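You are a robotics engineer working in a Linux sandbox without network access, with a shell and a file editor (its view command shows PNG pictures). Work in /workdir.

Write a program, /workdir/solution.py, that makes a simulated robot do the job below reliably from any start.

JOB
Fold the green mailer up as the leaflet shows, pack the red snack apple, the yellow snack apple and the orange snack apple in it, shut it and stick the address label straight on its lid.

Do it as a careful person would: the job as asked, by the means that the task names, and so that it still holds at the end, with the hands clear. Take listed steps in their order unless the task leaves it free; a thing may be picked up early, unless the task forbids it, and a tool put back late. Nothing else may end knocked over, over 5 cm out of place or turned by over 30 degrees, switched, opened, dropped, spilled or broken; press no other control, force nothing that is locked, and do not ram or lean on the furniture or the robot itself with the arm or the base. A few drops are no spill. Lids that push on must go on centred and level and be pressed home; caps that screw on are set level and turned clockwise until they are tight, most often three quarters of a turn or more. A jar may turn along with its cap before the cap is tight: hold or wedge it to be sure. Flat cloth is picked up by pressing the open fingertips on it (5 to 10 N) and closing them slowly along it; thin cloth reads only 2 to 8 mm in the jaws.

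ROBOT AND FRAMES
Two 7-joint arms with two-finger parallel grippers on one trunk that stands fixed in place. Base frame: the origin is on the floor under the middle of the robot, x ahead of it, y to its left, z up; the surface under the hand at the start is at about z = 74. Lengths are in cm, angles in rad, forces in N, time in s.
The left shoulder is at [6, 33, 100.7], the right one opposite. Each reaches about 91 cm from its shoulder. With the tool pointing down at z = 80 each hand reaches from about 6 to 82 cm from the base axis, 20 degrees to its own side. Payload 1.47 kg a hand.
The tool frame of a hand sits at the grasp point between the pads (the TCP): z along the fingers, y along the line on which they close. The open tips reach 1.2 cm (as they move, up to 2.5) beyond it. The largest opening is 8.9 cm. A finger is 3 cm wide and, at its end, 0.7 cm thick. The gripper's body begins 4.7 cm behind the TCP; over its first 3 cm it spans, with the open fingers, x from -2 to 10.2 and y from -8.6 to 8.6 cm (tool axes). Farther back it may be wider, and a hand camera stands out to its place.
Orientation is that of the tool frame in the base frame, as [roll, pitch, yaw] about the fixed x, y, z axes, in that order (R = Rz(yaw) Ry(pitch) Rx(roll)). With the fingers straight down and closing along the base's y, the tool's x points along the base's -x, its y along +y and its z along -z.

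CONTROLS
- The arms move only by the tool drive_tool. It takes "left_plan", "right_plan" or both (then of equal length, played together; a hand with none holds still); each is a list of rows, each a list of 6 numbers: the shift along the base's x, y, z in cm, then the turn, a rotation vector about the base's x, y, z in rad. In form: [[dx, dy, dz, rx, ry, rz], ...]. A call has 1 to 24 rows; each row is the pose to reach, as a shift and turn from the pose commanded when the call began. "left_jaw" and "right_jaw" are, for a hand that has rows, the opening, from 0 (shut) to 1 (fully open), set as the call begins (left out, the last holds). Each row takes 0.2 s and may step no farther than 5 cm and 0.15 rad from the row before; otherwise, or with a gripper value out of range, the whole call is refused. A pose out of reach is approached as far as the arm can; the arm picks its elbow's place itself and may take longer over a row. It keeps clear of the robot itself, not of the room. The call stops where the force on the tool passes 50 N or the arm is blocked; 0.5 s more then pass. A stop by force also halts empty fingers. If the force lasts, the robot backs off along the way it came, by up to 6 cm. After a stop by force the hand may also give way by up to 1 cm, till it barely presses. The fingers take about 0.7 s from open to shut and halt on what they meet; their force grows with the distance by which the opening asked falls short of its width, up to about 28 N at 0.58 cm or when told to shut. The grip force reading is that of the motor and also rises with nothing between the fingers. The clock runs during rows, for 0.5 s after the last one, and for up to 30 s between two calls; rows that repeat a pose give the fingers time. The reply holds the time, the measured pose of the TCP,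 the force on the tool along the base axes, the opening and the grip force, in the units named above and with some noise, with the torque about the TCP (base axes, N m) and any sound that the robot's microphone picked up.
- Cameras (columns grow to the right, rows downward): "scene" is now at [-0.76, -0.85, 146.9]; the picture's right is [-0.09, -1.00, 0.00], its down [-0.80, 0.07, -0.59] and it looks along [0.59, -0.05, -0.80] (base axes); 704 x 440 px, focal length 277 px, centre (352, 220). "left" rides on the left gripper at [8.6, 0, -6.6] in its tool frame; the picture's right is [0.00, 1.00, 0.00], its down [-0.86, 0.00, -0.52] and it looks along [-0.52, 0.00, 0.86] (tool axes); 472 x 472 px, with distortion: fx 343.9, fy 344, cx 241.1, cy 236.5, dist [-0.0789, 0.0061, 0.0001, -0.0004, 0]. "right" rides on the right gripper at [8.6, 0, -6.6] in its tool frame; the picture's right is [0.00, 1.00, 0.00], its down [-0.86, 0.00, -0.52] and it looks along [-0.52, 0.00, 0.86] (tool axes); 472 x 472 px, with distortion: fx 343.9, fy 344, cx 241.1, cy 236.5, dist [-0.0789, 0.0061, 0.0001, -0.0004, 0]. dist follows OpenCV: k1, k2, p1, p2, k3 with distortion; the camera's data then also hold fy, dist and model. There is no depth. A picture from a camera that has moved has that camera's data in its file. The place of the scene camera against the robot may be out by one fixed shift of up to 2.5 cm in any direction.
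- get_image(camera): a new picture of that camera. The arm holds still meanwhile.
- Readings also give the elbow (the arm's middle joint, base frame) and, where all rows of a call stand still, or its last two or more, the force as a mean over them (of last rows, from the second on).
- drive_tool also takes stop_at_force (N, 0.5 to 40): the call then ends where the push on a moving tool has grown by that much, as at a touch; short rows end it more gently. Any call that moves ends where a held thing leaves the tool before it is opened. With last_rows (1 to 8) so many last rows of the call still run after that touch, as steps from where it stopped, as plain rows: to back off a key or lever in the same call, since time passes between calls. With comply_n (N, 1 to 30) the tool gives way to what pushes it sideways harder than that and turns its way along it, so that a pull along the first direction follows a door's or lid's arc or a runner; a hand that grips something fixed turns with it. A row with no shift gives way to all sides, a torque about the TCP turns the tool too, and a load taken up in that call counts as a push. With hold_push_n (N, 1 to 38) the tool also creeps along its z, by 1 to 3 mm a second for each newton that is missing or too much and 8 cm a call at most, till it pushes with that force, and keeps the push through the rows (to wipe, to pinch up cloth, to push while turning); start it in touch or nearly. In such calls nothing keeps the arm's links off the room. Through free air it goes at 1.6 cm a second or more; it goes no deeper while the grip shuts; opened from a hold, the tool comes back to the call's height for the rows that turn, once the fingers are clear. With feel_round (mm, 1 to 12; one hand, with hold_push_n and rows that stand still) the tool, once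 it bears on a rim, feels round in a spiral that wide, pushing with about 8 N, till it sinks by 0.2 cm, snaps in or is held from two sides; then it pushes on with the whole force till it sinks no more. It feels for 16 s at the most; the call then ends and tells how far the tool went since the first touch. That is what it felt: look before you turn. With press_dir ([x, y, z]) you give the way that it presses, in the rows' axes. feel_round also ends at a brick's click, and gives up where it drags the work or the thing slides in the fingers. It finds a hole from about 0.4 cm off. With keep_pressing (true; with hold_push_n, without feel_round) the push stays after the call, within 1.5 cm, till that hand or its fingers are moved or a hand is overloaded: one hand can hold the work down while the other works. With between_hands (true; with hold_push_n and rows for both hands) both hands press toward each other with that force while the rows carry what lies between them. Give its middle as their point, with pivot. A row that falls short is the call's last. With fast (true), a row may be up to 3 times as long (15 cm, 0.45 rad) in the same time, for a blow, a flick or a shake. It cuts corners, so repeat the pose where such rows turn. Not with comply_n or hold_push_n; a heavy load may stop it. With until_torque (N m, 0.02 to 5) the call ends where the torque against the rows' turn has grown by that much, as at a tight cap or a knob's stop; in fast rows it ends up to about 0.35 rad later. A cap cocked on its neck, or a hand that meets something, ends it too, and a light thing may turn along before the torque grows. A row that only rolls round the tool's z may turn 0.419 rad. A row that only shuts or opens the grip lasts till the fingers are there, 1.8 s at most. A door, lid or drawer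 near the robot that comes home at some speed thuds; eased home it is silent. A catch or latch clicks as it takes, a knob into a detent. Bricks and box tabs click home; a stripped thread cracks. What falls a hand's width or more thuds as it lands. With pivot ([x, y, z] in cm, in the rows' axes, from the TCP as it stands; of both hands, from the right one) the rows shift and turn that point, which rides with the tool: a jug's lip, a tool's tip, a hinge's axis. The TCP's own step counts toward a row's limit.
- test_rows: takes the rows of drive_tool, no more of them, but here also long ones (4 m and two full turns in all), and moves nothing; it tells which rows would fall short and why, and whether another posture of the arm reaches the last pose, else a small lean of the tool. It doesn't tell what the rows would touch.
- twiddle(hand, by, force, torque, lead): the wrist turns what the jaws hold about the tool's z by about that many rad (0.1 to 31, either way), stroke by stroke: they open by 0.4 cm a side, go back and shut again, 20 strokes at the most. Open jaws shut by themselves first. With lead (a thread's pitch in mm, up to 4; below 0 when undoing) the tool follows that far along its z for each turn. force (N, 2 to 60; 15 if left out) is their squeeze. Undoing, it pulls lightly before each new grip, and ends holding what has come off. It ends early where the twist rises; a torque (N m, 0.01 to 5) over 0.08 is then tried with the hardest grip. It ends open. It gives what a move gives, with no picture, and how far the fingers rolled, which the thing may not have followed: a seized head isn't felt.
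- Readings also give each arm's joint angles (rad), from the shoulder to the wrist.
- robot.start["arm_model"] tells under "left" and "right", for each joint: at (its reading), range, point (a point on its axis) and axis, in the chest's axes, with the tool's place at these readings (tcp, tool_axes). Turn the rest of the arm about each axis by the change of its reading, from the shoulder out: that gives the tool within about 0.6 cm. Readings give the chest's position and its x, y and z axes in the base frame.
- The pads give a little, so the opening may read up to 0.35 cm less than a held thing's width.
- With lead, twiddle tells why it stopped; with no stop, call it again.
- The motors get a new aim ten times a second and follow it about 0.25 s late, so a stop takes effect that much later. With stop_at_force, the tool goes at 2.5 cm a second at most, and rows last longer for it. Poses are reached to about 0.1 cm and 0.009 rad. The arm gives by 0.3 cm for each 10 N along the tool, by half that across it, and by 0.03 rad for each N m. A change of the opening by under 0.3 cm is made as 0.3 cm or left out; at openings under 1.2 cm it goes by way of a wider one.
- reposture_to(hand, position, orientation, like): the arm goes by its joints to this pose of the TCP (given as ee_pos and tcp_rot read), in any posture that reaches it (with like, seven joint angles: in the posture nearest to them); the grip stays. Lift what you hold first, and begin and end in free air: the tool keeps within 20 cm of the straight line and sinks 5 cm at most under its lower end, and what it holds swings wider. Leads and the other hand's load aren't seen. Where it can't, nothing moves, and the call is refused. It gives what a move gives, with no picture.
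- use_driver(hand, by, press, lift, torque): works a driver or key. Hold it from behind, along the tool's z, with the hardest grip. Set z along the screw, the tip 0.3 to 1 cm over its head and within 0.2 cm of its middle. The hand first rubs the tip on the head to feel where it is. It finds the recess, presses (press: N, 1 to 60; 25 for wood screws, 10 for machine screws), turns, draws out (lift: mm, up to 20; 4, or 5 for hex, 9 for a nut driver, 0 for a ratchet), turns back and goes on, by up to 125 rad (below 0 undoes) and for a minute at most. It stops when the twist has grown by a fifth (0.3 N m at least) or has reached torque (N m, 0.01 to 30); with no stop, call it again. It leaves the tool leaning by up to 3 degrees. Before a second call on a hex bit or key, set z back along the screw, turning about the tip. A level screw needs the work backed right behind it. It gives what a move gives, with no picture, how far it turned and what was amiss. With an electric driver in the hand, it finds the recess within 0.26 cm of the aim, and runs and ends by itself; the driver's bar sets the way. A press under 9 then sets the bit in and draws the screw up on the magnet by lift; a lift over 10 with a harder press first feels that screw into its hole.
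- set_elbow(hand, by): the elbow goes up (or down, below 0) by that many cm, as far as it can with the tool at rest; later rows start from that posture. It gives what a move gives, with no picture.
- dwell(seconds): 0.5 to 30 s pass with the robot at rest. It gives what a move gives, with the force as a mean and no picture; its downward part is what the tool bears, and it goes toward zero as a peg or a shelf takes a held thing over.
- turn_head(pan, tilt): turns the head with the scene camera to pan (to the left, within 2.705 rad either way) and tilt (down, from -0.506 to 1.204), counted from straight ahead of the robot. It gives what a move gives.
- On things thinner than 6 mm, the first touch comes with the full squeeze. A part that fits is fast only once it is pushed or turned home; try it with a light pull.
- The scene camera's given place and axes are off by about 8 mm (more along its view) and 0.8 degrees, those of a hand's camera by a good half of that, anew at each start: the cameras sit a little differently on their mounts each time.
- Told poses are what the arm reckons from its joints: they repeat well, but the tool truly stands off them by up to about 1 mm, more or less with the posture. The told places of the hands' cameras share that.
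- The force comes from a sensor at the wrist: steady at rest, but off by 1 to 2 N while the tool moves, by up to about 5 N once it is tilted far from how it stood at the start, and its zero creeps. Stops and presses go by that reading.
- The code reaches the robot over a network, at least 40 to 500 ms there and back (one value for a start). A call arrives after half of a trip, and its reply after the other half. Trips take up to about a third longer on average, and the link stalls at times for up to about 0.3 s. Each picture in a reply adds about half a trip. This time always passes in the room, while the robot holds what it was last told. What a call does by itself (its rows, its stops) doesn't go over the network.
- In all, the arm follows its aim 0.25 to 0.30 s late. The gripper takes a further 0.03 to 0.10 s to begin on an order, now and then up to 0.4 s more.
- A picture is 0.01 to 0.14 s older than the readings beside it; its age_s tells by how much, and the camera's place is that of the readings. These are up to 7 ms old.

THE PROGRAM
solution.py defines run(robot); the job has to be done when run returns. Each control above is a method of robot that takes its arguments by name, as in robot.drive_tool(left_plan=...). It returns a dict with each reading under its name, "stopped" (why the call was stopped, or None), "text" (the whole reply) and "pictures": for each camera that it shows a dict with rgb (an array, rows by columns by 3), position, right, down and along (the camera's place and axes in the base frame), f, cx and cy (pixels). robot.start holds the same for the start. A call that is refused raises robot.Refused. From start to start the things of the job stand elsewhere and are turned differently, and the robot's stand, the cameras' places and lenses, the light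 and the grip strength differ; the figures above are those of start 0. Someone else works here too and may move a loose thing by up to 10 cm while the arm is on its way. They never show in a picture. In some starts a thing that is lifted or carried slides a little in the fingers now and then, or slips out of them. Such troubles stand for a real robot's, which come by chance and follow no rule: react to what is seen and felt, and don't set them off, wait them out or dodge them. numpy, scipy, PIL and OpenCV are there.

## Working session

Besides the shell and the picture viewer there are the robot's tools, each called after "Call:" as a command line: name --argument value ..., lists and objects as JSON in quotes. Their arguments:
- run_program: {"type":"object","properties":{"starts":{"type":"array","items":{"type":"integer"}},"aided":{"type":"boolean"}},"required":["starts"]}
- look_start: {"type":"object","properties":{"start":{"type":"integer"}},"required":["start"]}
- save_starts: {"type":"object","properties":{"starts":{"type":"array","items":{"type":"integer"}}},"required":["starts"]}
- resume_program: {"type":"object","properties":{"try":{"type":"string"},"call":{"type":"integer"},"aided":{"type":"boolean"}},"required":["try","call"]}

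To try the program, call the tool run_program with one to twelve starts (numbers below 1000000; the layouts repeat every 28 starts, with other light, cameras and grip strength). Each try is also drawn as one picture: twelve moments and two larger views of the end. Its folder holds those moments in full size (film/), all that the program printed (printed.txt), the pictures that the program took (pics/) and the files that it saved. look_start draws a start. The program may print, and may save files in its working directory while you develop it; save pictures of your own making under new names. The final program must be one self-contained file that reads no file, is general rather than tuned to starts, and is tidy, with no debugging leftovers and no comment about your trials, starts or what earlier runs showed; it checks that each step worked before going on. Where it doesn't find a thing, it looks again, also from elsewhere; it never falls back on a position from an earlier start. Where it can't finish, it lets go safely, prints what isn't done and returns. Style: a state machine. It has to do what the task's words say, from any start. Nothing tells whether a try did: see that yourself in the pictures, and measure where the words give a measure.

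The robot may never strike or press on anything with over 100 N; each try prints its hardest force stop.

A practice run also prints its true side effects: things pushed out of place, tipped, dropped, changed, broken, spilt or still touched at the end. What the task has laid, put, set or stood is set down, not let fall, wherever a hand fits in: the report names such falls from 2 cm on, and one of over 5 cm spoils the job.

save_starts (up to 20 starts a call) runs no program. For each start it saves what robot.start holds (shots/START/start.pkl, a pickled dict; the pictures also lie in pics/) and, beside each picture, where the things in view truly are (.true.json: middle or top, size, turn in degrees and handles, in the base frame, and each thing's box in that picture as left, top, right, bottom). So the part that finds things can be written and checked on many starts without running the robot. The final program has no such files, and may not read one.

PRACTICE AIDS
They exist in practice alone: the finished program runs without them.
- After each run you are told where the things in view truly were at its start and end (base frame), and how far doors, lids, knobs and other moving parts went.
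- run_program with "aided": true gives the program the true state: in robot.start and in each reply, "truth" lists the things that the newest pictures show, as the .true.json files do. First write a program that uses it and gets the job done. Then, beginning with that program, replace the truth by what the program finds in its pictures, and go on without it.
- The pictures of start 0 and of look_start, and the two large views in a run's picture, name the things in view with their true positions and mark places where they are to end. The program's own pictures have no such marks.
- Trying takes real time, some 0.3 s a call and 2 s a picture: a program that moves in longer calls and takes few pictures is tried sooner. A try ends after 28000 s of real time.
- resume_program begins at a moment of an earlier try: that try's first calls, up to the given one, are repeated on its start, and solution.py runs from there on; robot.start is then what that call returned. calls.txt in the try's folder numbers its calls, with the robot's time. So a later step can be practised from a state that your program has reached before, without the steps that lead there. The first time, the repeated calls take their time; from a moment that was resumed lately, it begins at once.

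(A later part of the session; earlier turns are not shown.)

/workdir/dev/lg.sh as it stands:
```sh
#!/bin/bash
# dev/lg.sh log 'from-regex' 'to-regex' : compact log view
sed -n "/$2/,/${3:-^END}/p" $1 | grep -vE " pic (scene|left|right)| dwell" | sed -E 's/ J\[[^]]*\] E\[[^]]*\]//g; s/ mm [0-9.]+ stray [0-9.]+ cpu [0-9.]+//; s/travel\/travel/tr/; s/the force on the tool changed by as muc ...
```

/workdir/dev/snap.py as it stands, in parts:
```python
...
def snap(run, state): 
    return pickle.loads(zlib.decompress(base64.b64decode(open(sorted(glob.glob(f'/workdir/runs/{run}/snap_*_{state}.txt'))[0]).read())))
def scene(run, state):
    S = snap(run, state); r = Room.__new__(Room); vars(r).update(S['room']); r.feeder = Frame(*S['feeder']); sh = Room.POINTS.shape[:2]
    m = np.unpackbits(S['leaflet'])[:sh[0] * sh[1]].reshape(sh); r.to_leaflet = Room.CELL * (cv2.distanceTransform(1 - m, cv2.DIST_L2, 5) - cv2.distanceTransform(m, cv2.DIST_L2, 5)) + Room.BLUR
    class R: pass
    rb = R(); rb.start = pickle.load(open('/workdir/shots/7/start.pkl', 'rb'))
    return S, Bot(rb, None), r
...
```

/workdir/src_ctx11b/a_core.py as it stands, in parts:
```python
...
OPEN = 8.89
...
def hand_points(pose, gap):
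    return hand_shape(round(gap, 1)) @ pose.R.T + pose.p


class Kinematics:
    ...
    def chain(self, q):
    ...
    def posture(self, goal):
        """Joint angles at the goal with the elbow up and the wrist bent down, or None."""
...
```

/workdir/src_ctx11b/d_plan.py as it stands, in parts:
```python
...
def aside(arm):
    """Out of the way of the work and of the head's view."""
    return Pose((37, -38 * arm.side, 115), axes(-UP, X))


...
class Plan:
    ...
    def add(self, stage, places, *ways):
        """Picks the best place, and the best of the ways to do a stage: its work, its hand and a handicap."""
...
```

```bash
cd /workdir; grep -hE "stand_aside/travel" runs/05[13]*/log.txt | grep -oE "[LR] \[[^]]*\] F\[[^]]*\] g\S+ J\[[^]]*\] E\[[^]]*\]" | sed -E 's/ \[[^]]*\] F\[[^]]*\] g\S+//' | awk '{print}' | python3 -c "
import sys,re,numpy as np
seen=set()
for l in sys.stdin:
    J=np.array(re.search(r'J\[([^]]*)',l)[1].split(),float)
    if abs(J[2])>1.2 and l not in seen: seen.add(l); print(l.strip())
" | head -30; cat dev/snap.py; grep -h "reposture\|REFUSED" runs/05[013]*/log.txt | cut -c1-170 | grep -v "^ *[12] " | head
```

```text
L J[-2.4  0.7  2.6  2.  -0.3  1.7  0.2] E[ -3  45 126]
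L J[-2.3  0.7  2.6  2.  -0.4  1.8  0.3] E[ -2  46 126]
R J[-1.8  0.9  2.4  1.9 -0.6  2.   0.6] E[  4 -55 121]
R J[ 2.1  0.6 -2.6  2.   0.3  1.7 -0.5] E[  1 -20 127]
R J[ 2.   0.7 -2.6  2.   0.4  1.8 -0.6] E[  2 -18 126]
R J[-1.8  1.   2.4  1.9 -0.7  2.   0.6] E[  5 -56 120]
R J[-1.4  1.2  2.5  1.9 -0.8  2.2  0.9] E[ 13 -59 114]
R J[-1.1  1.4  2.7  1.8 -0.9  2.5  1.2] E[ 22 -57 109]
R J[-1.5  1.2  2.5  1.9 -0.8  2.2  0.8] E[ 10 -58 116]
R J[-1.5  1.2  2.5  1.9 -0.8  2.2  0.8] E[ 11 -58 116]
L J[-2.3  0.7  2.5  2.  -0.4  1.8  0.3] E[ -2  47 126]
R J[-2.3  0.7  2.6  2.  -0.4  1.8  0.3] E[ -2 -46 126]
R J[-2.   0.9  2.4  1.9 -0.5  1.9  0.5] E[  1 -52 123]
R J[-1.2  1.4  2.6  1.8 -0.9  2.4  1. ] E[ 18 -58 111]
R J[-1.3  1.3  2.5  1.9 -0.9  2.3  1. ] E[ 16 -59 112]
R J[ 1.5  1.  -2.4  1.9  0.6  2.  -0.9] E[ 10 -12 121]
R J[ 1.9  0.8 -2.5  2.   0.4  1.8 -0.7] E[  4 -16 125]
R J[ 1.7  0.9 -2.4  1.9  0.5  1.9 -0.8] E[  7 -13 123]
R J[ 1.7  0.8 -2.5  1.9  0.5  1.9 -0.8] E[  7 -14 123]
R J[ 1.6  0.9 -2.4  1.9  0.6  1.9 -0.9] E[  9 -12 122]
R J[ 1.6  0.9 -2.4  1.9  0.6  1.9 -0.8] E[  8 -13 123]
R J[ 1.6  0.9 -2.4  1.9  0.6  1.9 -0.8] E[  9 -13 122]
import pickle, zlib, base64, sys, glob
def snap(run, state): 
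    return pickle.loads(zlib.decompress(base64.b64decode(open(sorted(glob.glob(f'/workdir/runs/{run}/snap_*_{state}.txt'))[0]).read())))
def scene(run, state):
    S = snap(run, state); r = Room.__new__(Room); vars(r).update(S['room']); r.feeder = Frame(*S['feeder']); sh = Room.POINTS.shape[:2]
    m = np.unpackbits(S['leaflet'])[:sh[0] * sh[1]].reshape(sh); r.to_leaflet = Room.CELL * (cv2.distanceTransform(1 - m, cv2.DIST_L2, 5) - cv2.distanceTransform(m, cv2.DIST_L2, 5)) + Room.BLUR
    class R: pass
    rb = R(); rb.start = pickle.load(open('/workdir/shots/7/start.pkl', 'rb'))
    return S, Bot(rb, None), r
exec(''.join(open(f'/workdir/src/{n}.py').read() for n in ('a_core', 'b_sight', 'c_moves', 'd_plan')))
np.set_printoptions(precision=1, suppress=True, linewidth=170)
```

```bash
cd /workdir; W=175 dev/lg.sh runs/053_start37/log.txt 'JOLT right ears' 'ZZZZ' | head -70; echo ======; W=175 dev/lg.sh runs/053_start43/log.txt 'JOLT right ears' 'ZZZZ' | head -50
```

```text
JOLT right ears
 112 205s stand_aside/tr L [-32.53 -14.7 38.55] F[0 1 0] g0.0
 113 209s stand_aside/tr R [43.26 -10.94 38.64] F[0 1 0] g0.0
 114 213s poise_at_lid/tr L [-18.11 18.76 17.7 ] F[2 2 3] g7.0
SEE 117 (50.03,4.75,-93.0) err [-0.07 0.27 0.1 ] 0.0 tilt 0 | front=93 back=55/51 RfrontE=-41 LfrontE=-41/-41
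 118 216s f/hold/grip_lid L [-7.53 15.65 14.15] F[2 3 3] g7.0
 119 218s hold/grip_lid/grip L [-6.91 15.55 13.99] F[2 3 3] g0.28
 120 219s f/hold L [-8.27 18.12 14.02] F[2 2 2] g0.28
 121 220s back_off/let_go L [-8.22 18.03 14.13] F[3 2 3] g0.32
 122 224s stand_aside/tr L [-32.59 -14.83 38.49] F[-1 0 -1] g0.32
SEE 123 (50.03,4.75,-93.0) err [-27.33 -31.61 25. ] 92.0 tilt 75 | front=93 back=55/49 RfrontE=-41 LfrontE=-41
 124 228s lookout/tr L [-18.18 -2.93 17.49] F[-4 -1 11] g1.16
SEE 127 (50.03,4.75,-93.0) err [-1.56 -11.33 3.5 ] -149.0 tilt 115 | front=93 back=55/-7 lid=0/-11 tuck=0/-3 RfrontE=-41 RbackE=0/-6 Rwing=0/106 LfrontE=-41 Lwing=0/-11
== right ears call 127 t=229 apples [[47.2, -33.1], [63.2, -27.6], [64.6, -37.0]]
 129 234s pick/tr l [-18.12 -2.93 17.48] F[-2 -1 10] g1.16 R [31.62 14.92 13.94] F[0 0 0] g8.88
 132 237s clear_way/pick/take_apple l [-18.1 -2.93 17.47] F[-2 -1 10] g1.16 R [31.84 14.82 8.67] F[0 0 0] g8.88
 133 240s clear_way/pick/take_apple l [-18.08 -2.93 17.47] F[-3 -1 10] g1.16 R [31.77 14.79 2.73] F[0 0 0] g8.88
 134 242s pick/take_apple/grip l [-18.08 -2.93 17.48] F[-2 -1 10] g1.16 R [31.82 14.9 1.79] F[0 0 2] g5.4
 135 244s clear_way/pick/take_apple l [-18.06 -2.93 17.47] F[-2 -1 10] g1.16 R [31.82 14.87 12.73] F[0 0 -1] g5.4
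 136 245s park/tr l [-18.05 -2.93 17.47] F[-2 -1 11] g1.16 R [32.71 18.4 10.71] F[-1 1 0] g5.4
 137 246s clear_way/park/set_apple_down l [-18.02 -2.92 17.48] F[-2 -1 11] g1.16 R [32.87 18.39 4.22] F[0 0 -1] g5.4
 138 249s clear_way/park/set_apple_down l [-17.97 -3.07 17.57] F[-1 -3 5] g1.08 R [32.82 18.37 1.76] F[0 0 0] g5.4 STOP stopped in row 8 (right hand): 
 139 250s park/set_apple_down/grip l [-17.97 -3.07 17.57] F[-1 -3 5] g1.08 R [32.82 18.37 2.39] F[0 0 0] g7.88
 140 252s clear_way/park/set_apple_down l [-17.97 -3.07 17.58] F[-1 -3 5] g1.08 R [32.82 18.36 9.9 ] F[0 0 0] g7.88
 141 253s ready/clear_way/park l [-17.97 -3.07 17.58] F[0 -3 5] g1.04 R [32.84 18.31 13.38] F[0 0 -1] g7.88
 142 258s poise_at_lid/tr L [-18.08 17.68 18.79] F[3 2 3] g6.96 HEARD thud, thud
SEE 145 (50.03,4.75,-93.0) err [-3.8 0.87 -73.6 ] -138.0 tilt 2 | front=93 back=55 RfrontE=-41 LfrontE=-41
TROUBLE right ears the mailer does not look as expected
 146 261s back_off L [-20.36 18.1 19.27] F[2 2 3] g6.96
 147 263s back_off l [-20.29 18.09 19.28] F[2 2 3] g6.96 R [32.84 18.31 27.41] F[1 0 0] g7.88
 148 267s stand_aside/tr L [-32.58 -14.7 39.08] F[0 1 0] g6.96
 149 271s stand_aside/tr R [43.36 -10.8 39.41] F[0 0 0] g7.88
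SEE 150 (50.03,4.75,-93.0) err [-3.8 0.87 -73.6 ] -138.0 tilt 2 | front=93 back=55 RfrontE=-41 LfrontE=-41
 151 275s lookout/tr L [-17.94 -3.05 16.94] F[0 0 0] g0.0
SEE 153 (50.03,4.75,-93.0) err [-3.8 0.87 -73.6 ] -138.0 tilt 2 | front=93 back=55 RfrontE=-41 LfrontE=-41
== right ears call 153 t=275 apples [[47.2, -33.1], [64.6, -37.0], [66.6, -29.0]]
 155 281s poise_at_lid/tr L [-18. 17.58 18.8 ] F[2 2 3] g7.04
SEE 157 (50.03,4.75,-93.0) err [-3.8 0.87 -73.6 ] -138.0 tilt 2 | front=93 back=55 RfrontE=-41 LfrontE=-41
TROUBLE right ears the mailer does not look as expected
 158 284s back_off L [-21.82 18.15 19.77] F[2 3 3] g7.04
 159 288s stand_aside/tr L [-32.46 -14.84 39.12] F[0 0 0] g7.04
SEE 160 (50.03,4.75,-93.0) err [-3.8 0.87 -73.6 ] -138.0 tilt 2 | front=93 back=55 RfrontE=-41 LfrontE=-41
 161 291s lookout/tr L [-18.04 -2.98 16.94] F[0 0 0] g0.0
SEE 163 (50.03,4.75,-93.0) err [-3.8 0.87 -73.6 ] -138.0 tilt 2 | front=93 back=55 RfrontE=-41 LfrontE=-41
== right ears call 163 t=291 apples [[47.2, -33.1], [64.6, -37.0], [66.6, -29.0]]
 165 297s poise_at_lid/tr L [-18.02 17.57 18.77] F[2 2 3] g7.04
SEE 167 (50.03,4.75,-93.0) err [-3.8 0.87 -73.6 ] -138.0 tilt 2 | front=93 back=55 RfrontE=-41 LfrontE=-41
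TROUBLE right ears the mailer does not look as expected
 168 299s back_off L [-19.96 17.87 19.29] F[2 2 3] g7.04
 169 304s stand_aside/tr L [-32.39 -14.77 39.24] F[0 1 0] g7.04
SEE 171 (50.03,4.75,-93.0) err [-3.8 0.87 -73.6 ] -138.0 tilt 2 | front=93 back=55 RfrontE=-41 LfrontE=-41
 172 309s lookout/tr L [-17.98 -2.97 16.9 ] F[0 0 1] g0.0
SEE 174 (50.03,4.75,-93.0) | front=93 back=55 RfrontE=-41 LfrontE=-41
END 175 308.9
======
JOLT right ears
 146 264s stand_aside/tr L [-36.89 -14.72 38.58] F[0 0 0] g0.0
 147 268s stand_aside/tr R [39.06 -12.21 38.53] F[1 0 0] g0.0
 148 272s poise_at_lid/tr L [-17.94 19.35 17.66] F[1 0 1] g7.01
SEE 151 (50.44,0.55,-91.7) err [-0.05 0.06 0.1 ] -0.3 tilt 0 | front=92 back=50/50 RfrontE=-41 LfrontE=-41/-40
 152 275s f/hold/grip_lid L [-7.58 16.72 13.25] F[0 0 0] g7.01
 153 277s hold/grip_lid/grip L [-6.94 16.59 13.11] F[0 0 0] g0.29
 154 278s f/hold L [-7.84 18.54 13.09] F[0 0 0] g0.29
 155 279s back_off/let_go L [-7.81 18.56 13.1 ] F[0 0 0] g0.29
 156 282s stand_aside/tr L [-37.07 -14.56 38.51] F[0 0 -1] g0.32
SEE 157 (50.44,0.55,-91.7) err [-32.34 -31.21 24.6 ] 90.7 tilt 74 | front=92 back=50/50 RfrontE=-41 LfrontE=-41
 158 286s lookout/tr L [-19.25 -3.34 20.86] F[0 -3 5] g0.88 STOP stopped in row 11 (left hand): the force on the tool passed its limit at 50 N (the reading
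== right ears call 158 t=286 apples [[82.3, -15.8], [56.8, -36.5], [64.8, -32.5]]
 160 292s poise_at_lid/tr L [-18.2 18.81 17.7 ] F[0 0 0] g6.96 HEARD thud
SEE 163 (50.44,0.55,-91.7) err [-11.05 -3.37 -67.2 ] 66.7 tilt 179 | front=92 back=50 RfrontE=-41 LfrontE=-41
TROUBLE right ears the mailer does not look as expected
 164 295s back_off L [-20.75 19.28 18.11] F[0 0 0] g6.96
 165 299s stand_aside/tr L [-36.96 -14.59 39.24] F[0 0 0] g6.96
SEE 166 (50.44,0.55,-91.7) err [-11.05 -3.37 -67.2 ] 66.7 tilt 179 | front=92 back=50 RfrontE=-41 LfrontE=-41
 167 303s lookout/tr L [-17.92 -3. 17.16] F[0 0 0] g0.0
SEE 170 (50.44,0.55,-91.7) err [-11.05 -3.37 -67.2 ] 66.7 tilt 179 | front=92 back=50 RfrontE=-41 LfrontE=-41
== right ears call 170 t=304 apples [[82.3, -15.8], [56.8, -36.5], [64.8, -32.5]]
 172 310s poise_at_lid/tr L [-18.07 18.87 17.75] F[0 0 -1] g7.01
SEE 174 (50.44,0.55,-91.7) err [-11.05 -3.37 -67.2 ] 66.7 tilt 179 | front=92 back=50 RfrontE=-41 LfrontE=-41
TROUBLE right ears the mailer does not look as expected
 175 313s back_off L [-21.51 19.48 18.62] F[0 0 0] g7.01
 176 317s stand_aside/tr L [-37.03 -14.59 39.17] F[0 -1 0] g7.01
SEE 177 (50.44,0.55,-91.7) err [-11.05 -3.37 -67.2 ] 66.7 tilt 179 | front=92 back=50 RfrontE=-41 LfrontE=-41
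 178 321s lookout/tr L [-17.95 -3.05 17.02] F[0 0 0] g0.0
SEE 180 (50.44,0.55,-91.7) err [-11.05 -3.37 -67.2 ] 66.7 tilt 179 | front=92 back=50 RfrontE=-41 LfrontE=-41
== right ears call 180 t=321 apples [[82.3, -15.8], [56.8, -36.5], [64.8, -32.5]]
 182 327s poise_at_lid/tr L [-18. 18.85 17.89] F[0 0 0] g7.01
SEE 184 (50.44,0.55,-91.7) err [-11.05 -3.37 -67.2 ] 66.7 tilt 179 | front=92 back=50 RfrontE=-41 LfrontE=-41
TROUBLE right ears the mailer does not look as expected
 185 330s back_off L [-20.69 19.31 18.58] F[0 0 0] g7.04
 186 334s stand_aside/tr L [-37.05 -14.6 39.15] F[0 -1 0] g7.04
SEE 187 (50.44,0.55,-91.7) err [-11.05 -3.37 -67.2 ] 66.7 tilt 179 | front=92 back=50 RfrontE=-41 LfrontE=-41
 188 339s lookout/tr L [-18.1 -3.04 17.05] F[0 -1 0] g0.0
SEE 190 (50.44,0.55,-91.7) err [-11.05 -3.37 -67.2 ] 66.7 tilt 179 | front=92 back=50 RfrontE=-41 LfrontE=-41
END 191 339.4
```

```bash
cd /workdir; cat dev/labs.py; python3 dev/labs.py runs/053_start*; W=190 dev/lg.sh runs/053_start28/log.txt '== peel' 'ZZZZ' | grep -v dab
```

```text
import sys, re, math
for d in sys.argv[1:]:
    L = [l for l in open(d + '/log.txt') if l.startswith('LABEL')]
    if not L: print(d, 'no label'); continue
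    m = re.search(r'truth \((.*?)\) \((.*?)\)', L[-1])
    if not m: print(d, L[-1][:120]); continue
    l, b = (eval(g) for g in m.groups()); c, s = math.cos(math.radians(b[3])), math.sin(math.radians(b[3])); dx, dy = l[0] - b[0], l[1] - b[1]
    print(d[5:], f'X {dx*c+dy*s:.2f} Y {-dx*s+dy*c:.2f} z {l[2]} yaw {(l[3]-b[3]+180)%360-180:.0f} tilt {l[4]} n', L[-1].split()[2], '| held', re.search(r'\{.*\}', L[-2])[0].replace("'", ''))
053_start28 X 1.54 Y -0.49 z 81.0 yaw 4 tilt 2 n 80 | held {x: 0.1, y: 0.03, yaw: 0.38, droop: -22.54, sag: -10.76, curl: -2.99}
053_start29 X 2.00 Y 0.30 z 81.0 yaw -1 tilt 2 n 80 | held {x: 0.11, y: 0.02, yaw: -0.0, droop: -22.34, sag: -9.97, curl: -2.7}
053_start31 X 1.61 Y 0.08 z 81.0 yaw 0 tilt 2 n 80 | held {x: 0.15, y: 0.28, yaw: -1.56, droop: -21.9, sag: -10.64, curl: -2.97}
runs/053_start37 no label
053_start38 X 1.65 Y -0.09 z 81.0 yaw 2 tilt 2 n 79 | held {x: -0.03, y: -0.2, yaw: -0.01, droop: -21.32, sag: -10.73, curl: -2.9}
053_start40 X 1.82 Y 0.08 z 81.0 yaw 0 tilt 2 n 73 | held {x: -0.0, y: -0.18, yaw: 0.16, droop: -21.98, sag: -9.21, curl: -2.68}
053_start42 X 1.72 Y 0.09 z 81.0 yaw 0 tilt 2 n 76 | held {x: 0.14, y: 0.0, yaw: 0.25, droop: -23.42, sag: -10.14, curl: -2.75}
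runs/053_start43 no label
runs/053_start47 no label
053_start51 X 1.82 Y 0.14 z 81.0 yaw 0 tilt 2 n 55 | held {x: -0.02, y: 0.13, yaw: -0.04, droop: -23.03, sag: -9.74, curl: -2.74}
053_start55 X 1.92 Y 0.14 z 81.0 yaw 0 tilt 2 n 78 | held {x: 0.15, y: -0.2, yaw: 0.19, droop: -22.86, sag: -8.87, curl: -2.62}
runs/053_start74 no label
== peel call 479 t=827 apples []
 480 830s stand_aside/tr L [-42.47 -20.38 38.49] F[0 0 -1] g0.0
 482 834s stand_aside/tr R [31.63 -4.75 38.62] F[0 1 0] g0.0
 484 839s peel/tr L [-31.56 -0.94 23.25] F[1 0 0] g8.88
LABEL 485 59 {'x': 57.5, 'y': 27.68, 'yaw': -112.52} truth (57.5, 27.6, 81.5, -112.0, 0) (48.3, -8.0, 74.1, -102.0, 0)
 486 845s poise_at_label/tr L [-42.29 -8. 16.81] F[0 0 0] g4.35
LABEL 488 52 {'x': 57.36, 'y': 27.13, 'yaw': -113.01} truth (57.5, 27.6, 81.5, -112.0, 0) (48.3, -8.0, 74.1, -102.0, 0)
 489 846s peel/peel_label L [-40.82 -4.57 10. ] F[0 0 0] g4.35
 490 848s peel/peel_label L [-40.3 -1.6 8.82] F[0 0 0] g4.35
 491 849s peel/peel_label/grip L [-40.21 -1.54 8.84] F[1 1 2] g0.05
 492 851s peel/peel_label/<genexpr> L [-38.58 -0.9 11.29] F[0 0 0] g0.05
 493 853s peel/peel_label L [-37.35 -2.95 21.8 ] F[1 0 0] g0.05
== stick call 493 t=853 apples []
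 494 857s lookout/tr R [17.96 -2.95 16.99] F[0 1 0] g0.0
SEE 496 (48.20,-7.85,-101.8) err [0.13 0.13 0.1 ] -0.2 tilt 0 | front=92/89 back=90/91 lid=91/91 tuck=88 Router=90/90 Rtop=85/84 Rinner=95/95 RfrontE=92 RbackE=95 Rwing=95/95 Louter=90/90 Lt
 497 859s hover_label/tr L [-1.35 -4.54 21.15] F[1 0 0] g0.05
 498 860s stick/hover_label L [-1.35 -4.51 15.17] F[1 0 0] g0.05
 501 863s hanging_label/tr R [3.1 6.23 26.83] F[0 1 0] g0.0
 503 866s hanging_label/tr R [7.91 0.35 26.81] F[0 1 0] g0.0
LABEL 504 70 {'x': 0.1, 'y': 0.03, 'yaw': 0.38, 'droop': -22.54, 'sag': -10.76, 'curl': -2.99} truth (47.2, -8.9, 87.0, -103.0, 33) (48.3, -8.0, 74.1, -102.0, 0)
SEE 506 (48.18,-7.82,-102.0) | front=92/89 back=90/91 lid=91/91 tuck=88/88 Router=90/90 Rtop=85/84 Rinner=95/95 RfrontE=92 RbackE=95 Rwing=95/95 Louter=90/90 Ltop=85/87 Linner=95/93 LfrontE=
 507 868s stick/lay_label L [-0.45 -2.81 13.45] F[1 0 0] g0.05
 508 873s stick/lay_label L [-0.91 -3.6 9.11] F[1 0 0] g0.05
 509 874s lay_label/tr R [5.11 3.52 12.21] F[0 1 0] g0.0
 519 886s stick/lay_label R [3.79 1.46 8.38] F[0 1 0] g0.0
 520 887s stick/lay_label/press R [3.78 1.5 7.88] F[0 1 0] g0.0
 521 888s stick/lay_label/press R [3.8 1.49 7.26] F[0 0 2] g0.0
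 522 889s lay_label/press/bear R [3.79 1.49 7.25] F[1 -1 5] g0.0
 523 890s stick/lay_label/grip L [-0.86 -3.58 9.09] F[1 0 0] g1.6 r [3.79 1.5 7.25] F[1 -1 5] g0.0
 524 892s stick/lay_label L [-2.78 -6.06 10.27] F[1 0 0] g1.6 r [3.69 1.47 7.26] F[-1 0 4] g0.0
 525 894s stick/lay_label L [-12.74 -9.08 22.27] F[1 0 0] g1.6 r [3.7 1.47 7.26] F[0 0 5] g0.0
 526 896s stick/lay_label R [9.8 1.46 15.99] F[0 0 0] g0.0
== smooth call 526 t=896 apples []
 527 899s stand_aside/tr L [-42.36 -20.42 38.51] F[1 0 -1] g1.6
 528 900s lookout/tr R [18.06 -2.92 16.97] F[0 0 0] g0.0
SEE 530 (48.20,-7.69,-102.1) | front=92/89 back=90/91 lid=91/92 tuck=88/88 Router=90/90 Rtop=85/84 Rinner=95/95 RfrontE=92 RbackE=95 Rwing=95/95 Louter=90/90 Ltop=85/87 Linner=95/93 LfrontE=
 531 902s smooth_label/tr R [5.15 3.55 9.64] F[0 1 0] g0.0
 559 935s smooth/smooth_label R [8.52 -3.23 21.72] F[0 0 0] g0.0
 560 936s look_inside/tr R [3.01 -4.45 17.01] F[1 1 0] g0.0
SEE 562 (48.23,-7.62,-102.3) err [0.16 0.11 0.1 ] 0.3 tilt 0 | front=92/89 back=90/91 lid=91/92 tuck=88/88 Router=90/90 Rtop=85/84 Rinner=95/95 RfrontE=92/90 RbackE=95 Rwing=95/95 Louter=90/
LABEL 562 80 {'x': 47.55, 'y': -9.04, 'yaw': -97.84} truth (47.5, -9.2, 81.0, -98.0, 2) (48.3, -7.8, 74.1, -102.0, 0)
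 563 940s stand_aside/tr R [32.04 -4.53 38.52] F[0 0 0] g0.0
END 564 939.7
```

```bash
cd /workdir; W=200 dev/lg.sh runs/053_start29/log.txt '== front wall' '== right ears' ; echo; W=200 dev/lg.sh runs/053_start40/log.txt '== slide' '== back wall' | grep -vE "apple|park|pick"
```

```text
== front wall call 67 t=152 apples [[57.1, -40.8], [78.6, -30.4], [44.0, -44.2]]
JOLT front wall
 68 158s stand_aside/tr L [-38.06 -9.75 38.59] F[0 0 0] g0.0
 69 161s stand_aside/tr R [37.89 -5.59 38.68] F[0 0 0] g5.01
 70 164s poise_at_lid/tr L [-18.06 17.77 18.9 ] F[1 1 0] g6.99
SEE 73 (44.63,-0.77,-92.8) err [-0.18 0.06 0.1 ] -0.2 tilt 0 | back=56/54
 74 168s f/hold/grip_lid L [-7.53 15.48 14.15] F[0 1 -1] g6.99
 75 170s hold/grip_lid/grip L [-6.92 15.36 13.98] F[1 1 -1] g0.27
 76 171s f/hold L [-4.51 20. 13.99] F[0 1 -1] g0.27
 77 173s f/let_go L [-6.97 15.38 13.98] F[1 1 -1] g0.27
 78 174s let_go/leave_lid/grip L [-7.02 15.39 13.99] F[1 1 -1] g3.99
 79 176s f/let_go/leave_lid L [-19.32 17.6 20.3 ] F[1 1 -1] g3.99
 80 179s stand_aside/tr L [-46.08 -6.67 38.61] F[0 1 0] g3.99
JOLTED
 82 183s lookout/tr L [-17.94 -3.03 16.91] F[0 0 -1] g0.0
SEE 84 (50.50,-6.28,-81.6) err [-0.05 0.21 0.1 ] 0.6 tilt 0 | front=4/1 back=55/54
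 85 189s poise_at_lid/tr L [-17.96 17.73 18.67] F[1 1 0] g7.05
SEE 87 (50.60,-6.30,-81.5) err [-0.09 0.11 0.1 ] 0.5 tilt 0 | front=4 back=56/54
 88 191s front_wall/hold/grip_lid L [-7.61 15.43 14.1 ] F[1 1 -1] g7.05
 89 193s hold/grip_lid/grip L [-6.91 15.3 13.94] F[1 1 -1] g0.27
 90 194s front_wall/hold L [-11.6 11.64 13.96] F[1 1 -1] g0.27
 91 196s front_wall/let_go L [-6.87 15.33 13.96] F[1 1 -1] g0.27
 92 197s let_go/leave_lid/grip L [-6.92 15.34 13.98] F[1 1 -1] g3.99
 93 199s front_wall/let_go/leave_lid L [-19.32 17.59 20.29] F[0 1 -1] g3.99
 94 204s lookout/tr L [-17.96 -3.04 16.96] F[0 0 0] g0.0
SEE 96 (45.10,0.16,-90.2) err [0.06 0.1 0.1 ] 0.2 tilt 0 | front=3/1 back=56/54
 97 208s pin_base/tr R [-1.12 2.52 10.2 ] F[0 1 0] g0.0
 98 210s front_wall/pin_base/press R [-1.14 2.52 1.7 ] F[0 1 0] g0.0
 99 211s front_wall/pin_base/press R [-1.12 2.56 1.23] F[2 -1 6] g0.0
 100 212s pin_base/press/bear R [-1.14 2.59 1.23] F[2 -3 11] g0.0
 101 213s pin_base/press/bear R [-1.16 2.61 1.22] F[4 -4 16] g0.0
 102 214s pin_base/press/bear R [-1.16 2.63 1.19] F[5 -5 20] g0.0
SEE 104 (45.22,0.23,-90.0) err [0.03 -0.02 0.1 ] 0.0 tilt 0 | front=3/1 back=56/54
 105 217s raise_front_wall/tr L [-3.14 -15.06 8.53] F[0 0 0] g0.0 r [-1.1 2.52 1.19] F[5 -4 20] g0.0
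 106 219s front_wall/raise_front_wall L [-3.14 -13.95 -3.44] F[0 0 0] g0.0 r [-1.1 2.52 1.19] F[3 -4 20] g0.0
 107 224s front_wall/raise_front_wall L [-3.16 -5.76 4.92] F[0 -4 1] g0.0 r [-1.17 2.86 1.19] F[1 0 16] g0.0
 108 226s front_wall/raise_front_wall L [-3.12 -13.98 5.99] F[0 0 0] g0.0 r [-1.17 2.86 1.19] F[1 1 16] g0.0
 109 229s poise_at_front_wall/tr L [-1.89 -13.71 8.88] F[0 0 0] g0.0 r [-1.17 2.86 1.19] F[2 0 17] g0.0
SEE 111 (45.73,0.13,-90.8) err [-0.17 -0.13 0.1 ] 0.8 tilt 0 | front=51/51 back=56/52
 112 231s front_wall/pin_base R [-1.24 1.93 1.87] F[0 0 0] g0.0
 113 232s front_wall/pin_base/press R [-1.11 4.29 1.64] F[0 0 0] g0.0
 114 234s front_wall/pin_base/press R [-1.15 4.44 1.23] F[0 1 3] g0.0
 115 234s pin_base/press/bear R [-1.15 4.45 1.21] F[3 -2 10] g0.0
 116 235s pin_base/press/bear R [-1.15 4.44 1.2 ] F[5 -4 17] g0.0
 117 236s pin_base/press/bear R [-1.16 4.44 1.19] F[5 -5 19] g0.0
 118 237s poise_at_front_wall/tr L [-1.88 -13.75 8.91] F[1 0 -1] g0.0 r [-1.16 4.45 1.19] F[5 -5 19] g0.0
 119 243s front_wall/fold_front_wall L [-1.83 -3.42 5.14] F[0 -3 0] g0.0 r [-1.24 4.61 1.22] F[2 -1 16] g0.0
 120 245s front_wall/fold_front_wall L [-1.83 -1.68 4.11] F[0 0 4] g0.0 STOP stopped in row 7 (right hand): the force on the tool passed its limit at 50 N (the reading
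TROUBLE front wall stopped in row 7 (right hand): the force on the tool passed its limit at 50 N (the readings are from after the stop); the commanded pose is now the measured one
 121 247s back_off/grip L [-1.77 -1.63 4.4 ] F[1 -1 2] g3.03
 122 249s back_off L [-6.67 -1.94 16.58] F[0 1 -1] g3.0 r [-1.21 4.71 1.28] F[1 1 4] g0.0
 123 251s back_off/grip R [-1.29 4.68 1.39] F[0 1 4] g3.0
 124 252s back_off R [5.21 4.61 12.89] F[1 0 0] g3.0
 125 256s stand_aside/tr L [-37.73 -9.53 38.23] F[0 0 0] g3.0
 127 260s stand_aside/tr R [38.27 -8.23 38.44] F[0 0 0] g3.0
SEE 128 (46.95,-0.04,-93.1) err [-0.04 0.05 0.1 ] 0.1 tilt 0 | front=59 back=49
 129 264s lookout/tr L [-17.97 -2.99 17. ] F[0 1 0] g0.0
SEE 131 (46.82,0.03,-93.2) err [0.02 0.18 0.1 ] 0.2 tilt 0 | front=75/74 back=50/49 LfrontE=0/-5
 132 267s stand_aside/tr L [-37.35 -11.96 38.57] F[0 0 0] g0.0
== front wall call 132 t=267 apples [[57.1, -40.8], [78.6, -30.4], [44.0, -44.2]]
 134 271s lookout/tr L [-17.97 -3.03 17.04] F[0 0 0] g0.0
SEE 136 (46.85,0.05,-93.1) err [0.04 0.15 0.1 ] 0.1 tilt 0 | front=72/74 back=50/49 LfrontE=0/-5
 137 275s pin_base/tr R [-1.1 4.29 10.13] F[0 0 0] g0.0
 138 276s front_wall/pin_base/press R [-1.2 4.31 1.72] F[0 0 1] g0.0
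 139 278s front_wall/pin_base/press R [-1.15 4.31 1.23] F[2 -1 6] g0.0
 140 278s pin_base/press/bear R [-1.17 4.35 1.21] F[3 -3 12] g0.0
 141 279s pin_base/press/bear R [-1.2 4.37 1.19] F[4 -5 17] g0.0
 142 280s pin_base/press/bear R [-1.2 4.37 1.2 ] F[3 -4 18] g0.0
 143 282s poise_at_front_wall/tr L [-1.95 -13.7 8.89] F[0 0 -1] g0.0 r [-1.2 4.38 1.2 ] F[3 -3 17] g0.0
 144 287s front_wall/fold_front_wall L [-1.92 -3.3 5.24] F[0 -1 1] g0.0 r [-1.21 4.4 1.2 ] F[4 -4 18] g0.0
 145 290s front_wall/fold_front_wall L [-1.92 -1.18 2.58] F[-3 -6 18] g0.0 r [-1.2 4.47 1.2 ] F[3 -3 17] g0.0
 146 291s front_wall/fold_front_wall/bear L [-1.92 -1.15 2.53] F[-3 -7 21] g0.0 r [-1.2 4.48 1.2 ] F[3 -2 16] g0.0
 147 292s front_wall/fold_front_wall/bear L [-1.92 -1.12 2.51] F[-4 -9 24] g0.0 r [-1.2 4.48 1.2 ] F[3 -2 16] g0.0
 148 293s front_wall/fold_front_wall/bear L [-1.92 -1.11 2.49] F[-4 -10 27] g0.0 r [-1.2 4.48 1.2 ] F[3 -2 16] g0.0
 149 296s front_wall/fold_front_wall L [-1.96 -10.86 11.21] F[0 0 -1] g0.0 r [-1.21 4.5 1.2 ] F[3 -3 17] g0.0
 150 299s front_wall/fold_front_wall R [14.86 -0.72 16.26] F[0 0 0] g0.0
 151 301s lookout/tr L [-18.02 -2.98 17.02] F[0 0 0] g0.0
SEE 153 (47.08,0.06,-93.0) err [-0.04 0.11 0.1 ] 0.0 tilt 0 | front=94 back=50 RfrontE=-41/-41 LfrontE=-41/-41
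== right ears call 153 t=301 apples [[57.1, -40.8], [78.6, -30.4], [44.0, -44.2]]

 20 82s approach/poise_at_notches/travel L [-14.79 13.73 9.29] F[0 0 0] g0.0 R [14.81 13.7 8.95] F[0 0 0] g0.0
SEE 23 (56.56,-8.36,-104.9) err [0.03 0.05 0.1 ] -0.1 tilt 0 | 
 24 85s slide/steer_blank L [-14.76 13.67 2.21] F[0 0 0] g0.0 R [14.86 13.7 2. ] F[0 0 0] g0.0
 25 88s slide/steer_blank L [-14.78 13.71 0.34] F[0 0 0] g0.0 R [14.82 13.72 0.19] F[0 0 0] g0.0
 26 90s slide/steer_blank L [-13.04 13.25 0.07] F[-4 0 6] g0.0 R [13.1 13.4 -0.08] F[4 1 6] g0.0
 27 95s slide/steer_blank L [-19.47 -8.35 0.24] F[0 4 11] g0.0 R [5.4 -1.83 -0.07] F[4 4 6] g0.0
 28 97s slide/steer_blank L [-21.31 -8.75 0.26] F[2 1 6] g0.0 R [7.03 -1.15 0.01] F[0 0 0] g0.0
 29 98s slide/steer_blank L [-21.62 -8.79 9.04] F[0 0 0] g0.0 R [6.97 -1.24 8.99] F[0 0 0] g0.0
SEE 32 (41.47,2.28,-94.3) err [-0.03 0.03 0.2 ] 0.3 tilt 0 | 
TROUBLE slide the blank did not follow the fingers
 33 102s back_off/grip L [-13.39 11.18 8.97] F[0 0 1] g3.0
 34 104s back_off L [-13.39 11.12 22.9 ] F[0 0 0] g3.0
 35 105s back_off/grip R [16.1 13.37 8.94] F[0 0 0] g3.0
 36 107s back_off R [16.15 13.4 22.99] F[0 -1 0] g3.0
 37 110s stand_aside/tr L [-35.23 -7.14 38.48] F[0 0 1] g3.0
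 38 114s stand_aside/tr R [40.48 -1.49 38.48] F[0 0 0] g3.0
SEE 39 (41.42,2.35,-94.4) err [0.04 0.08 0.2 ] 0.4 tilt 0 | 
 40 118s lookout/tr R [17.99 -3.01 16.91] F[0 0 0] g0.0
SEE 42 (41.45,2.32,-94.3) err [0.01 0.05 0.2 ] 0.3 tilt 0 | 
 43 122s stand_aside/tr R [40.56 -1.36 38.5 ] F[0 0 0] g0.0
 46 127s approach/poise_at_notches/travel L [-14.81 13.74 8.99] F[0 0 0] g0.0 R [14.77 13.7 8.99] F[0 1 0] g0.0
SEE 49 (41.48,2.29,-94.3) err [-0.01 0.02 0.2 ] 0.3 tilt 0 | 
 50 131s slide/steer_blank L [-14.79 13.69 2.08] F[0 0 1] g0.0 R [14.82 13.69 2.06] F[0 0 0] g0.0
 51 133s slide/steer_blank L [-14.82 13.71 0.11] F[0 0 0] g0.0 R [14.78 13.71 0.16] F[0 0 0] g0.0
 52 135s slide/steer_blank L [-13.05 13.43 -0.03] F[-4 1 8] g0.0 R [13.09 13.39 -0.06] F[4 1 7] g0.0
 53 136s slide/steer_blank L [-11.61 11.16 -0.02] F[-4 3 7] g0.0 R [13.99 12.85 -0.08] F[-2 1 6] g0.0
 54 138s slide/steer_blank L [-13.41 11.16 0.08] F[0 0 1] g0.0 R [16.16 13.45 0.14] F[0 0 0] g0.0
 55 140s slide/steer_blank L [-13.39 11.11 9. ] F[0 0 0] g0.0 R [16.22 13.34 8.95] F[0 0 0] g0.0
SEE 58 (40.21,0.83,-89.8) err [-0.07 0.09 0.2 ] -0.2 tilt 0 | 
```

```bash
cd /workdir; grep -l "limit at" runs/0[45]*/log.txt; for f in $(grep -l "limit at" runs/05*/log.txt); do echo $f; grep -B2 -A1 "STOP.*limit at" $f | sed -E 's/  +/ /g' | cut -c1-330; done; grep -h "50 N" runs/053_start29/calls.txt | head
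```

```text
runs/048_start1/log.txt
runs/048_start7/log.txt
runs/051_start46/log.txt
runs/051_start48/log.txt
runs/053_start29/log.txt
runs/053_start43/log.txt
runs/051_start46/log.txt
 148 301s front_wall/pin_base/press R [-1.05 4.31 1.17] F[ 2 -7 22] g0.0 J[-1.1 0.5 1.1 2.5 0.6 0.5 1. ] E[ 17 -45 126]
 149 302s poise_at_front_wall/travel/travel L [ -2. -13.65 8.96] F[ 0 0 -1] g0.0 J[ 1.5 0.3 -0.3 2.2 1. 0.3 1.9] E[ 8 20 127] r [-1.05 4.3 1.17] F[ 2 -8 23] g0.0 J[-1.1 0.5 1.1 2.5 0.6 0.5 1. ] E[ 17 -45 126]
 150 304s front_wall/fold_front_wall L [ -1.79 -10.66 5.48] F[ 1 0 -1] g0.0 J[ 1.4 0.4 -0.3 2.1 1.1 0.4 1.7] E[ 10 17 125] STOP stopped in row 10 (right hand): the force on the tool passed its limit at 50 N (the readin
TROUBLE front wall stopped in row 10 (right hand): the force on the tool passed its limit at 50 N (the readings are from after the stop); the commanded pose is now the measured one
runs/051_start48/log.txt
 104 221s front_wall/pin_base/press R [-1.15 4.25 1.19] F[ 4 -5 23] g0.0 J[-0.2 0.4 0.9 2.4 1.5 0.2 0.7] E[ 22 -31 126]
 105 224s poise_at_front_wall/travel/travel L [ -1.83 -13.65 8.91] F[0 0 0] g0.0 J[ 1.1 -0.5 -0.1 3. 0.9 0.3 1.8] E[ 3 41 129] r [-1.16 4.27 1.19] F[ 4 -5 24] g0.0 J[-0.2 0.4 0.9 2.4 1.5 0.2 0.7] E[ 22 -31 126]
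 106 227s front_wall/fold_front_wall L [ -1.81 -11.28 5.01] F[ 0 -1 0] g0.0 J[ 1.4 -0.2 -0.4 2.9 1.3 0.2 1.3] E[ 7 36 130] STOP stopped in row 9 (right hand): the force on the tool passed its limit at 50 N (the reading
TROUBLE front wall stopped in row 9 (right hand): the force on the tool passed its limit at 50 N (the readings are from after the stop); the commanded pose is now the measured one
runs/053_start29/log.txt
 118 237s poise_at_front_wall/travel/travel L [ -1.88 -13.75 8.91] F[ 1 0 -1] g0.0 J[ 0.5 -0.2 0.3 2.7 1. 0.5 1.4] E[ 5 32 130] r [-1.16 4.45 1.19] F[ 5 -5 19] g0.0 J[-0.1 0.6 0.7 2.1 0.9 0.3 1.2] E[ 26 -32 122]
 119 243s front_wall/fold_front_wall L [-1.83 -3.42 5.14] F[ 0 -3 0] g0.0 J[0.4 0.2 0.2 2.4 1. 0.5 1.3] E[ 15 28 129] r [-1.24 4.61 1.22] F[ 2 -1 16] g0.0 J[-0.1 0.6 0.7 2.1 0.9 0.3 1.2] E[ 26 -32 122]
 120 245s front_wall/fold_front_wall L [-1.83 -1.68 4.11] F[0 0 4] g0.0 J[0.4 0.2 0.2 2.3 1. 0.5 1.3] E[ 17 27 128] STOP stopped in row 7 (right hand): the force on the tool passed its limit at 50 N (the reading
TROUBLE front wall stopped in row 7 (right hand): the force on the tool passed its limit at 50 N (the readings are from after the stop); the commanded pose is now the measured one
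runs/053_start43/log.txt
 157 282s pic scene back_off/track/view
SEE 157 (50.44,0.55,-91.7) err [-32.34 -31.21 24.6 ] 90.7 tilt 74 mm 1.716 stray 1.000 cpu 0.7 | front=92 back=50/50 RfrontE=-41 LfrontE=-41
 158 286s lookout/travel/travel L [-19.25 -3.34 20.86] F[ 0 -3 5] g0.88 J[ 0.3 -0.1 0. 2.1 -0. 1.1 1.8] E[ 8 32 130] STOP stopped in row 11 (left hand): the force on the tool passed its limit at 50 N (the reading
== right ears call 158 t=286 apples [[82.3, -15.8], [56.8, -36.5], [64.8, -32.5]]
```

```bash
cd /workdir; cat > dev/t20.py <<'E'
exec(open('dev/snap.py').read())
S,bot,room = scene('053_start74','slide')
arm=bot.right; K=arm.kinematics; goal=K.posture(aside(arm)); print(goal)
for q in ([-1.8,0.9,2.4,1.9,-0.6,2.,0.6],[-1.1,1.4,2.7,1.8,-0.9,2.5,1.2],[-2.3,0.7,2.6,2,-0.4,1.8,0.3],[2.1,0.6,-2.6,2,0.3,1.7,-0.5],[1.5,1,-2.4,1.9,0.6,2,-0.9]):
    q=np.array(q); P=[];E=[];W=[]
    for s in np.linspace(0,1,21):
        p,pts,_=K.chain(q+s*(goal-q)); P.append(p.p);E.append(pts[3]);W.append(hand_points(p,OPEN))
    P=np.array(P);E=np.array(E);W=np.concatenate(W)
    print(q,'tcp',P.min(0),P.max(0),'elbow',E.min(0),E.max(0),'hand',W.min(0),W.max(0))
E
python3 dev/t20.py
```

```text
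[-0.2 -0.5  0.   2.   0.   1.7 -0.2]
[-1.8  0.9  2.4  1.9 -0.6  2.   0.6] tcp [ 36.8 -38.   97.6] [ 39.1 -32.  115. ] elbow [ -3.5 -53.8 121.9] [ 15.  -29.8 130.3] hand [ 32.4 -46.6  94.6] [ 59.9 -20.1 145. ]
[-1.1  1.4  2.7  1.8 -0.9  2.5  1.2] tcp [ 34.7 -38.   98.5] [ 37.9 -21.7 117.3] elbow [ -3.5 -57.  110.3] [ 23.9 -30.5 130.3] hand [ 29.7 -46.6  93.6] [ 56.7  -0.7 147.5]
[-2.3  0.7  2.6  2.  -0.4  1.8  0.3] tcp [ 35.6 -38.   97.3] [ 39.3 -34.4 115. ] elbow [ -3.5 -46.5 126. ] [ 12.3 -29.  130.2] hand [ 31.3 -46.6  94.8] [ 59.2 -25.2 145. ]
[ 2.1  0.6 -2.6  2.   0.3  1.7 -0.5] tcp [ 37.  -41.7  97.3] [ 39.5 -38.  115. ] elbow [ -3.5 -37.  127.4] [ 12.6 -20.6 130.2] hand [ 32.4 -53.2  94.4] [ 56.9 -29.4 145. ]
[ 1.5  1.  -2.4  1.9  0.6  2.  -0.9] tcp [ 36.9 -44.   96.8] [ 38.4 -36.3 115. ] elbow [ -3.5 -35.8 119.8] [ 18.3 -10.8 130.3] hand [ 32.4 -59.7  93.2] [ 56.  -27.5 145. ]
```

```bash
cd /workdir; cat dev/res.sh; cat dev/b.sh; cat dev/sub.py; cat > dev/t21.py <<'E'
exec(open('dev/snap.py').read())
S,bot,room = scene('053_start74','slide')
arm=bot.right; K=arm.kinematics
for dx in (0,10,13,15,18): print(dx, K.posture(aside(arm)+dx*X).round(2))
E
python3 dev/t21.py
```

```text
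#!/bin/bash
# dev/res.sh snapfile [python line] : builds a solution that resumes from that snapshot
cd /workdir; echo "SNAP = pickle.loads(zlib.decompress(base64.b64decode('$(cat $1)')))" > dev/r.py; echo "$2" >> dev/r.py; dev/b.sh dev/log.py dev/r.py
#!/bin/bash
# dev/b.sh [extra dev files]  builds solution.py
cd /workdir; cat src/a_core.py src/b_sight.py src/c_moves.py src/d_plan.py src/e_job.py "$@" > solution.py; python3 -m py_compile solution.py; wc -l solution.py; date +%T
def sub(p, *pairs):
    p='/workdir/src/'+p+'.py' if '/' not in p else p; s=open(p).read()
    for a,b in zip(pairs[::2],pairs[1::2]):
        if isinstance(a,tuple): i=s.index(a[0]); j=s.index(a[1],i); s=s[:i]+b+s[j:]; continue
        assert s.count(a)==1,(p,a,s.count(a)); s=s.replace(a,b)
    open(p,'w').write(s)
0 [-0.2 -0.5  0.   2.   0.   1.7 -0.2]
10 [-0.1 -0.2 -0.   1.7  0.   1.6 -0.1]
13 [-0.1 -0.1 -0.   1.6  0.   1.6 -0.1]
15 [-0.1 -0.  -0.   1.5 -0.   1.6 -0.1]
18 [-0.1  0.1 -0.   1.4 -0.   1.6 -0.1]
```

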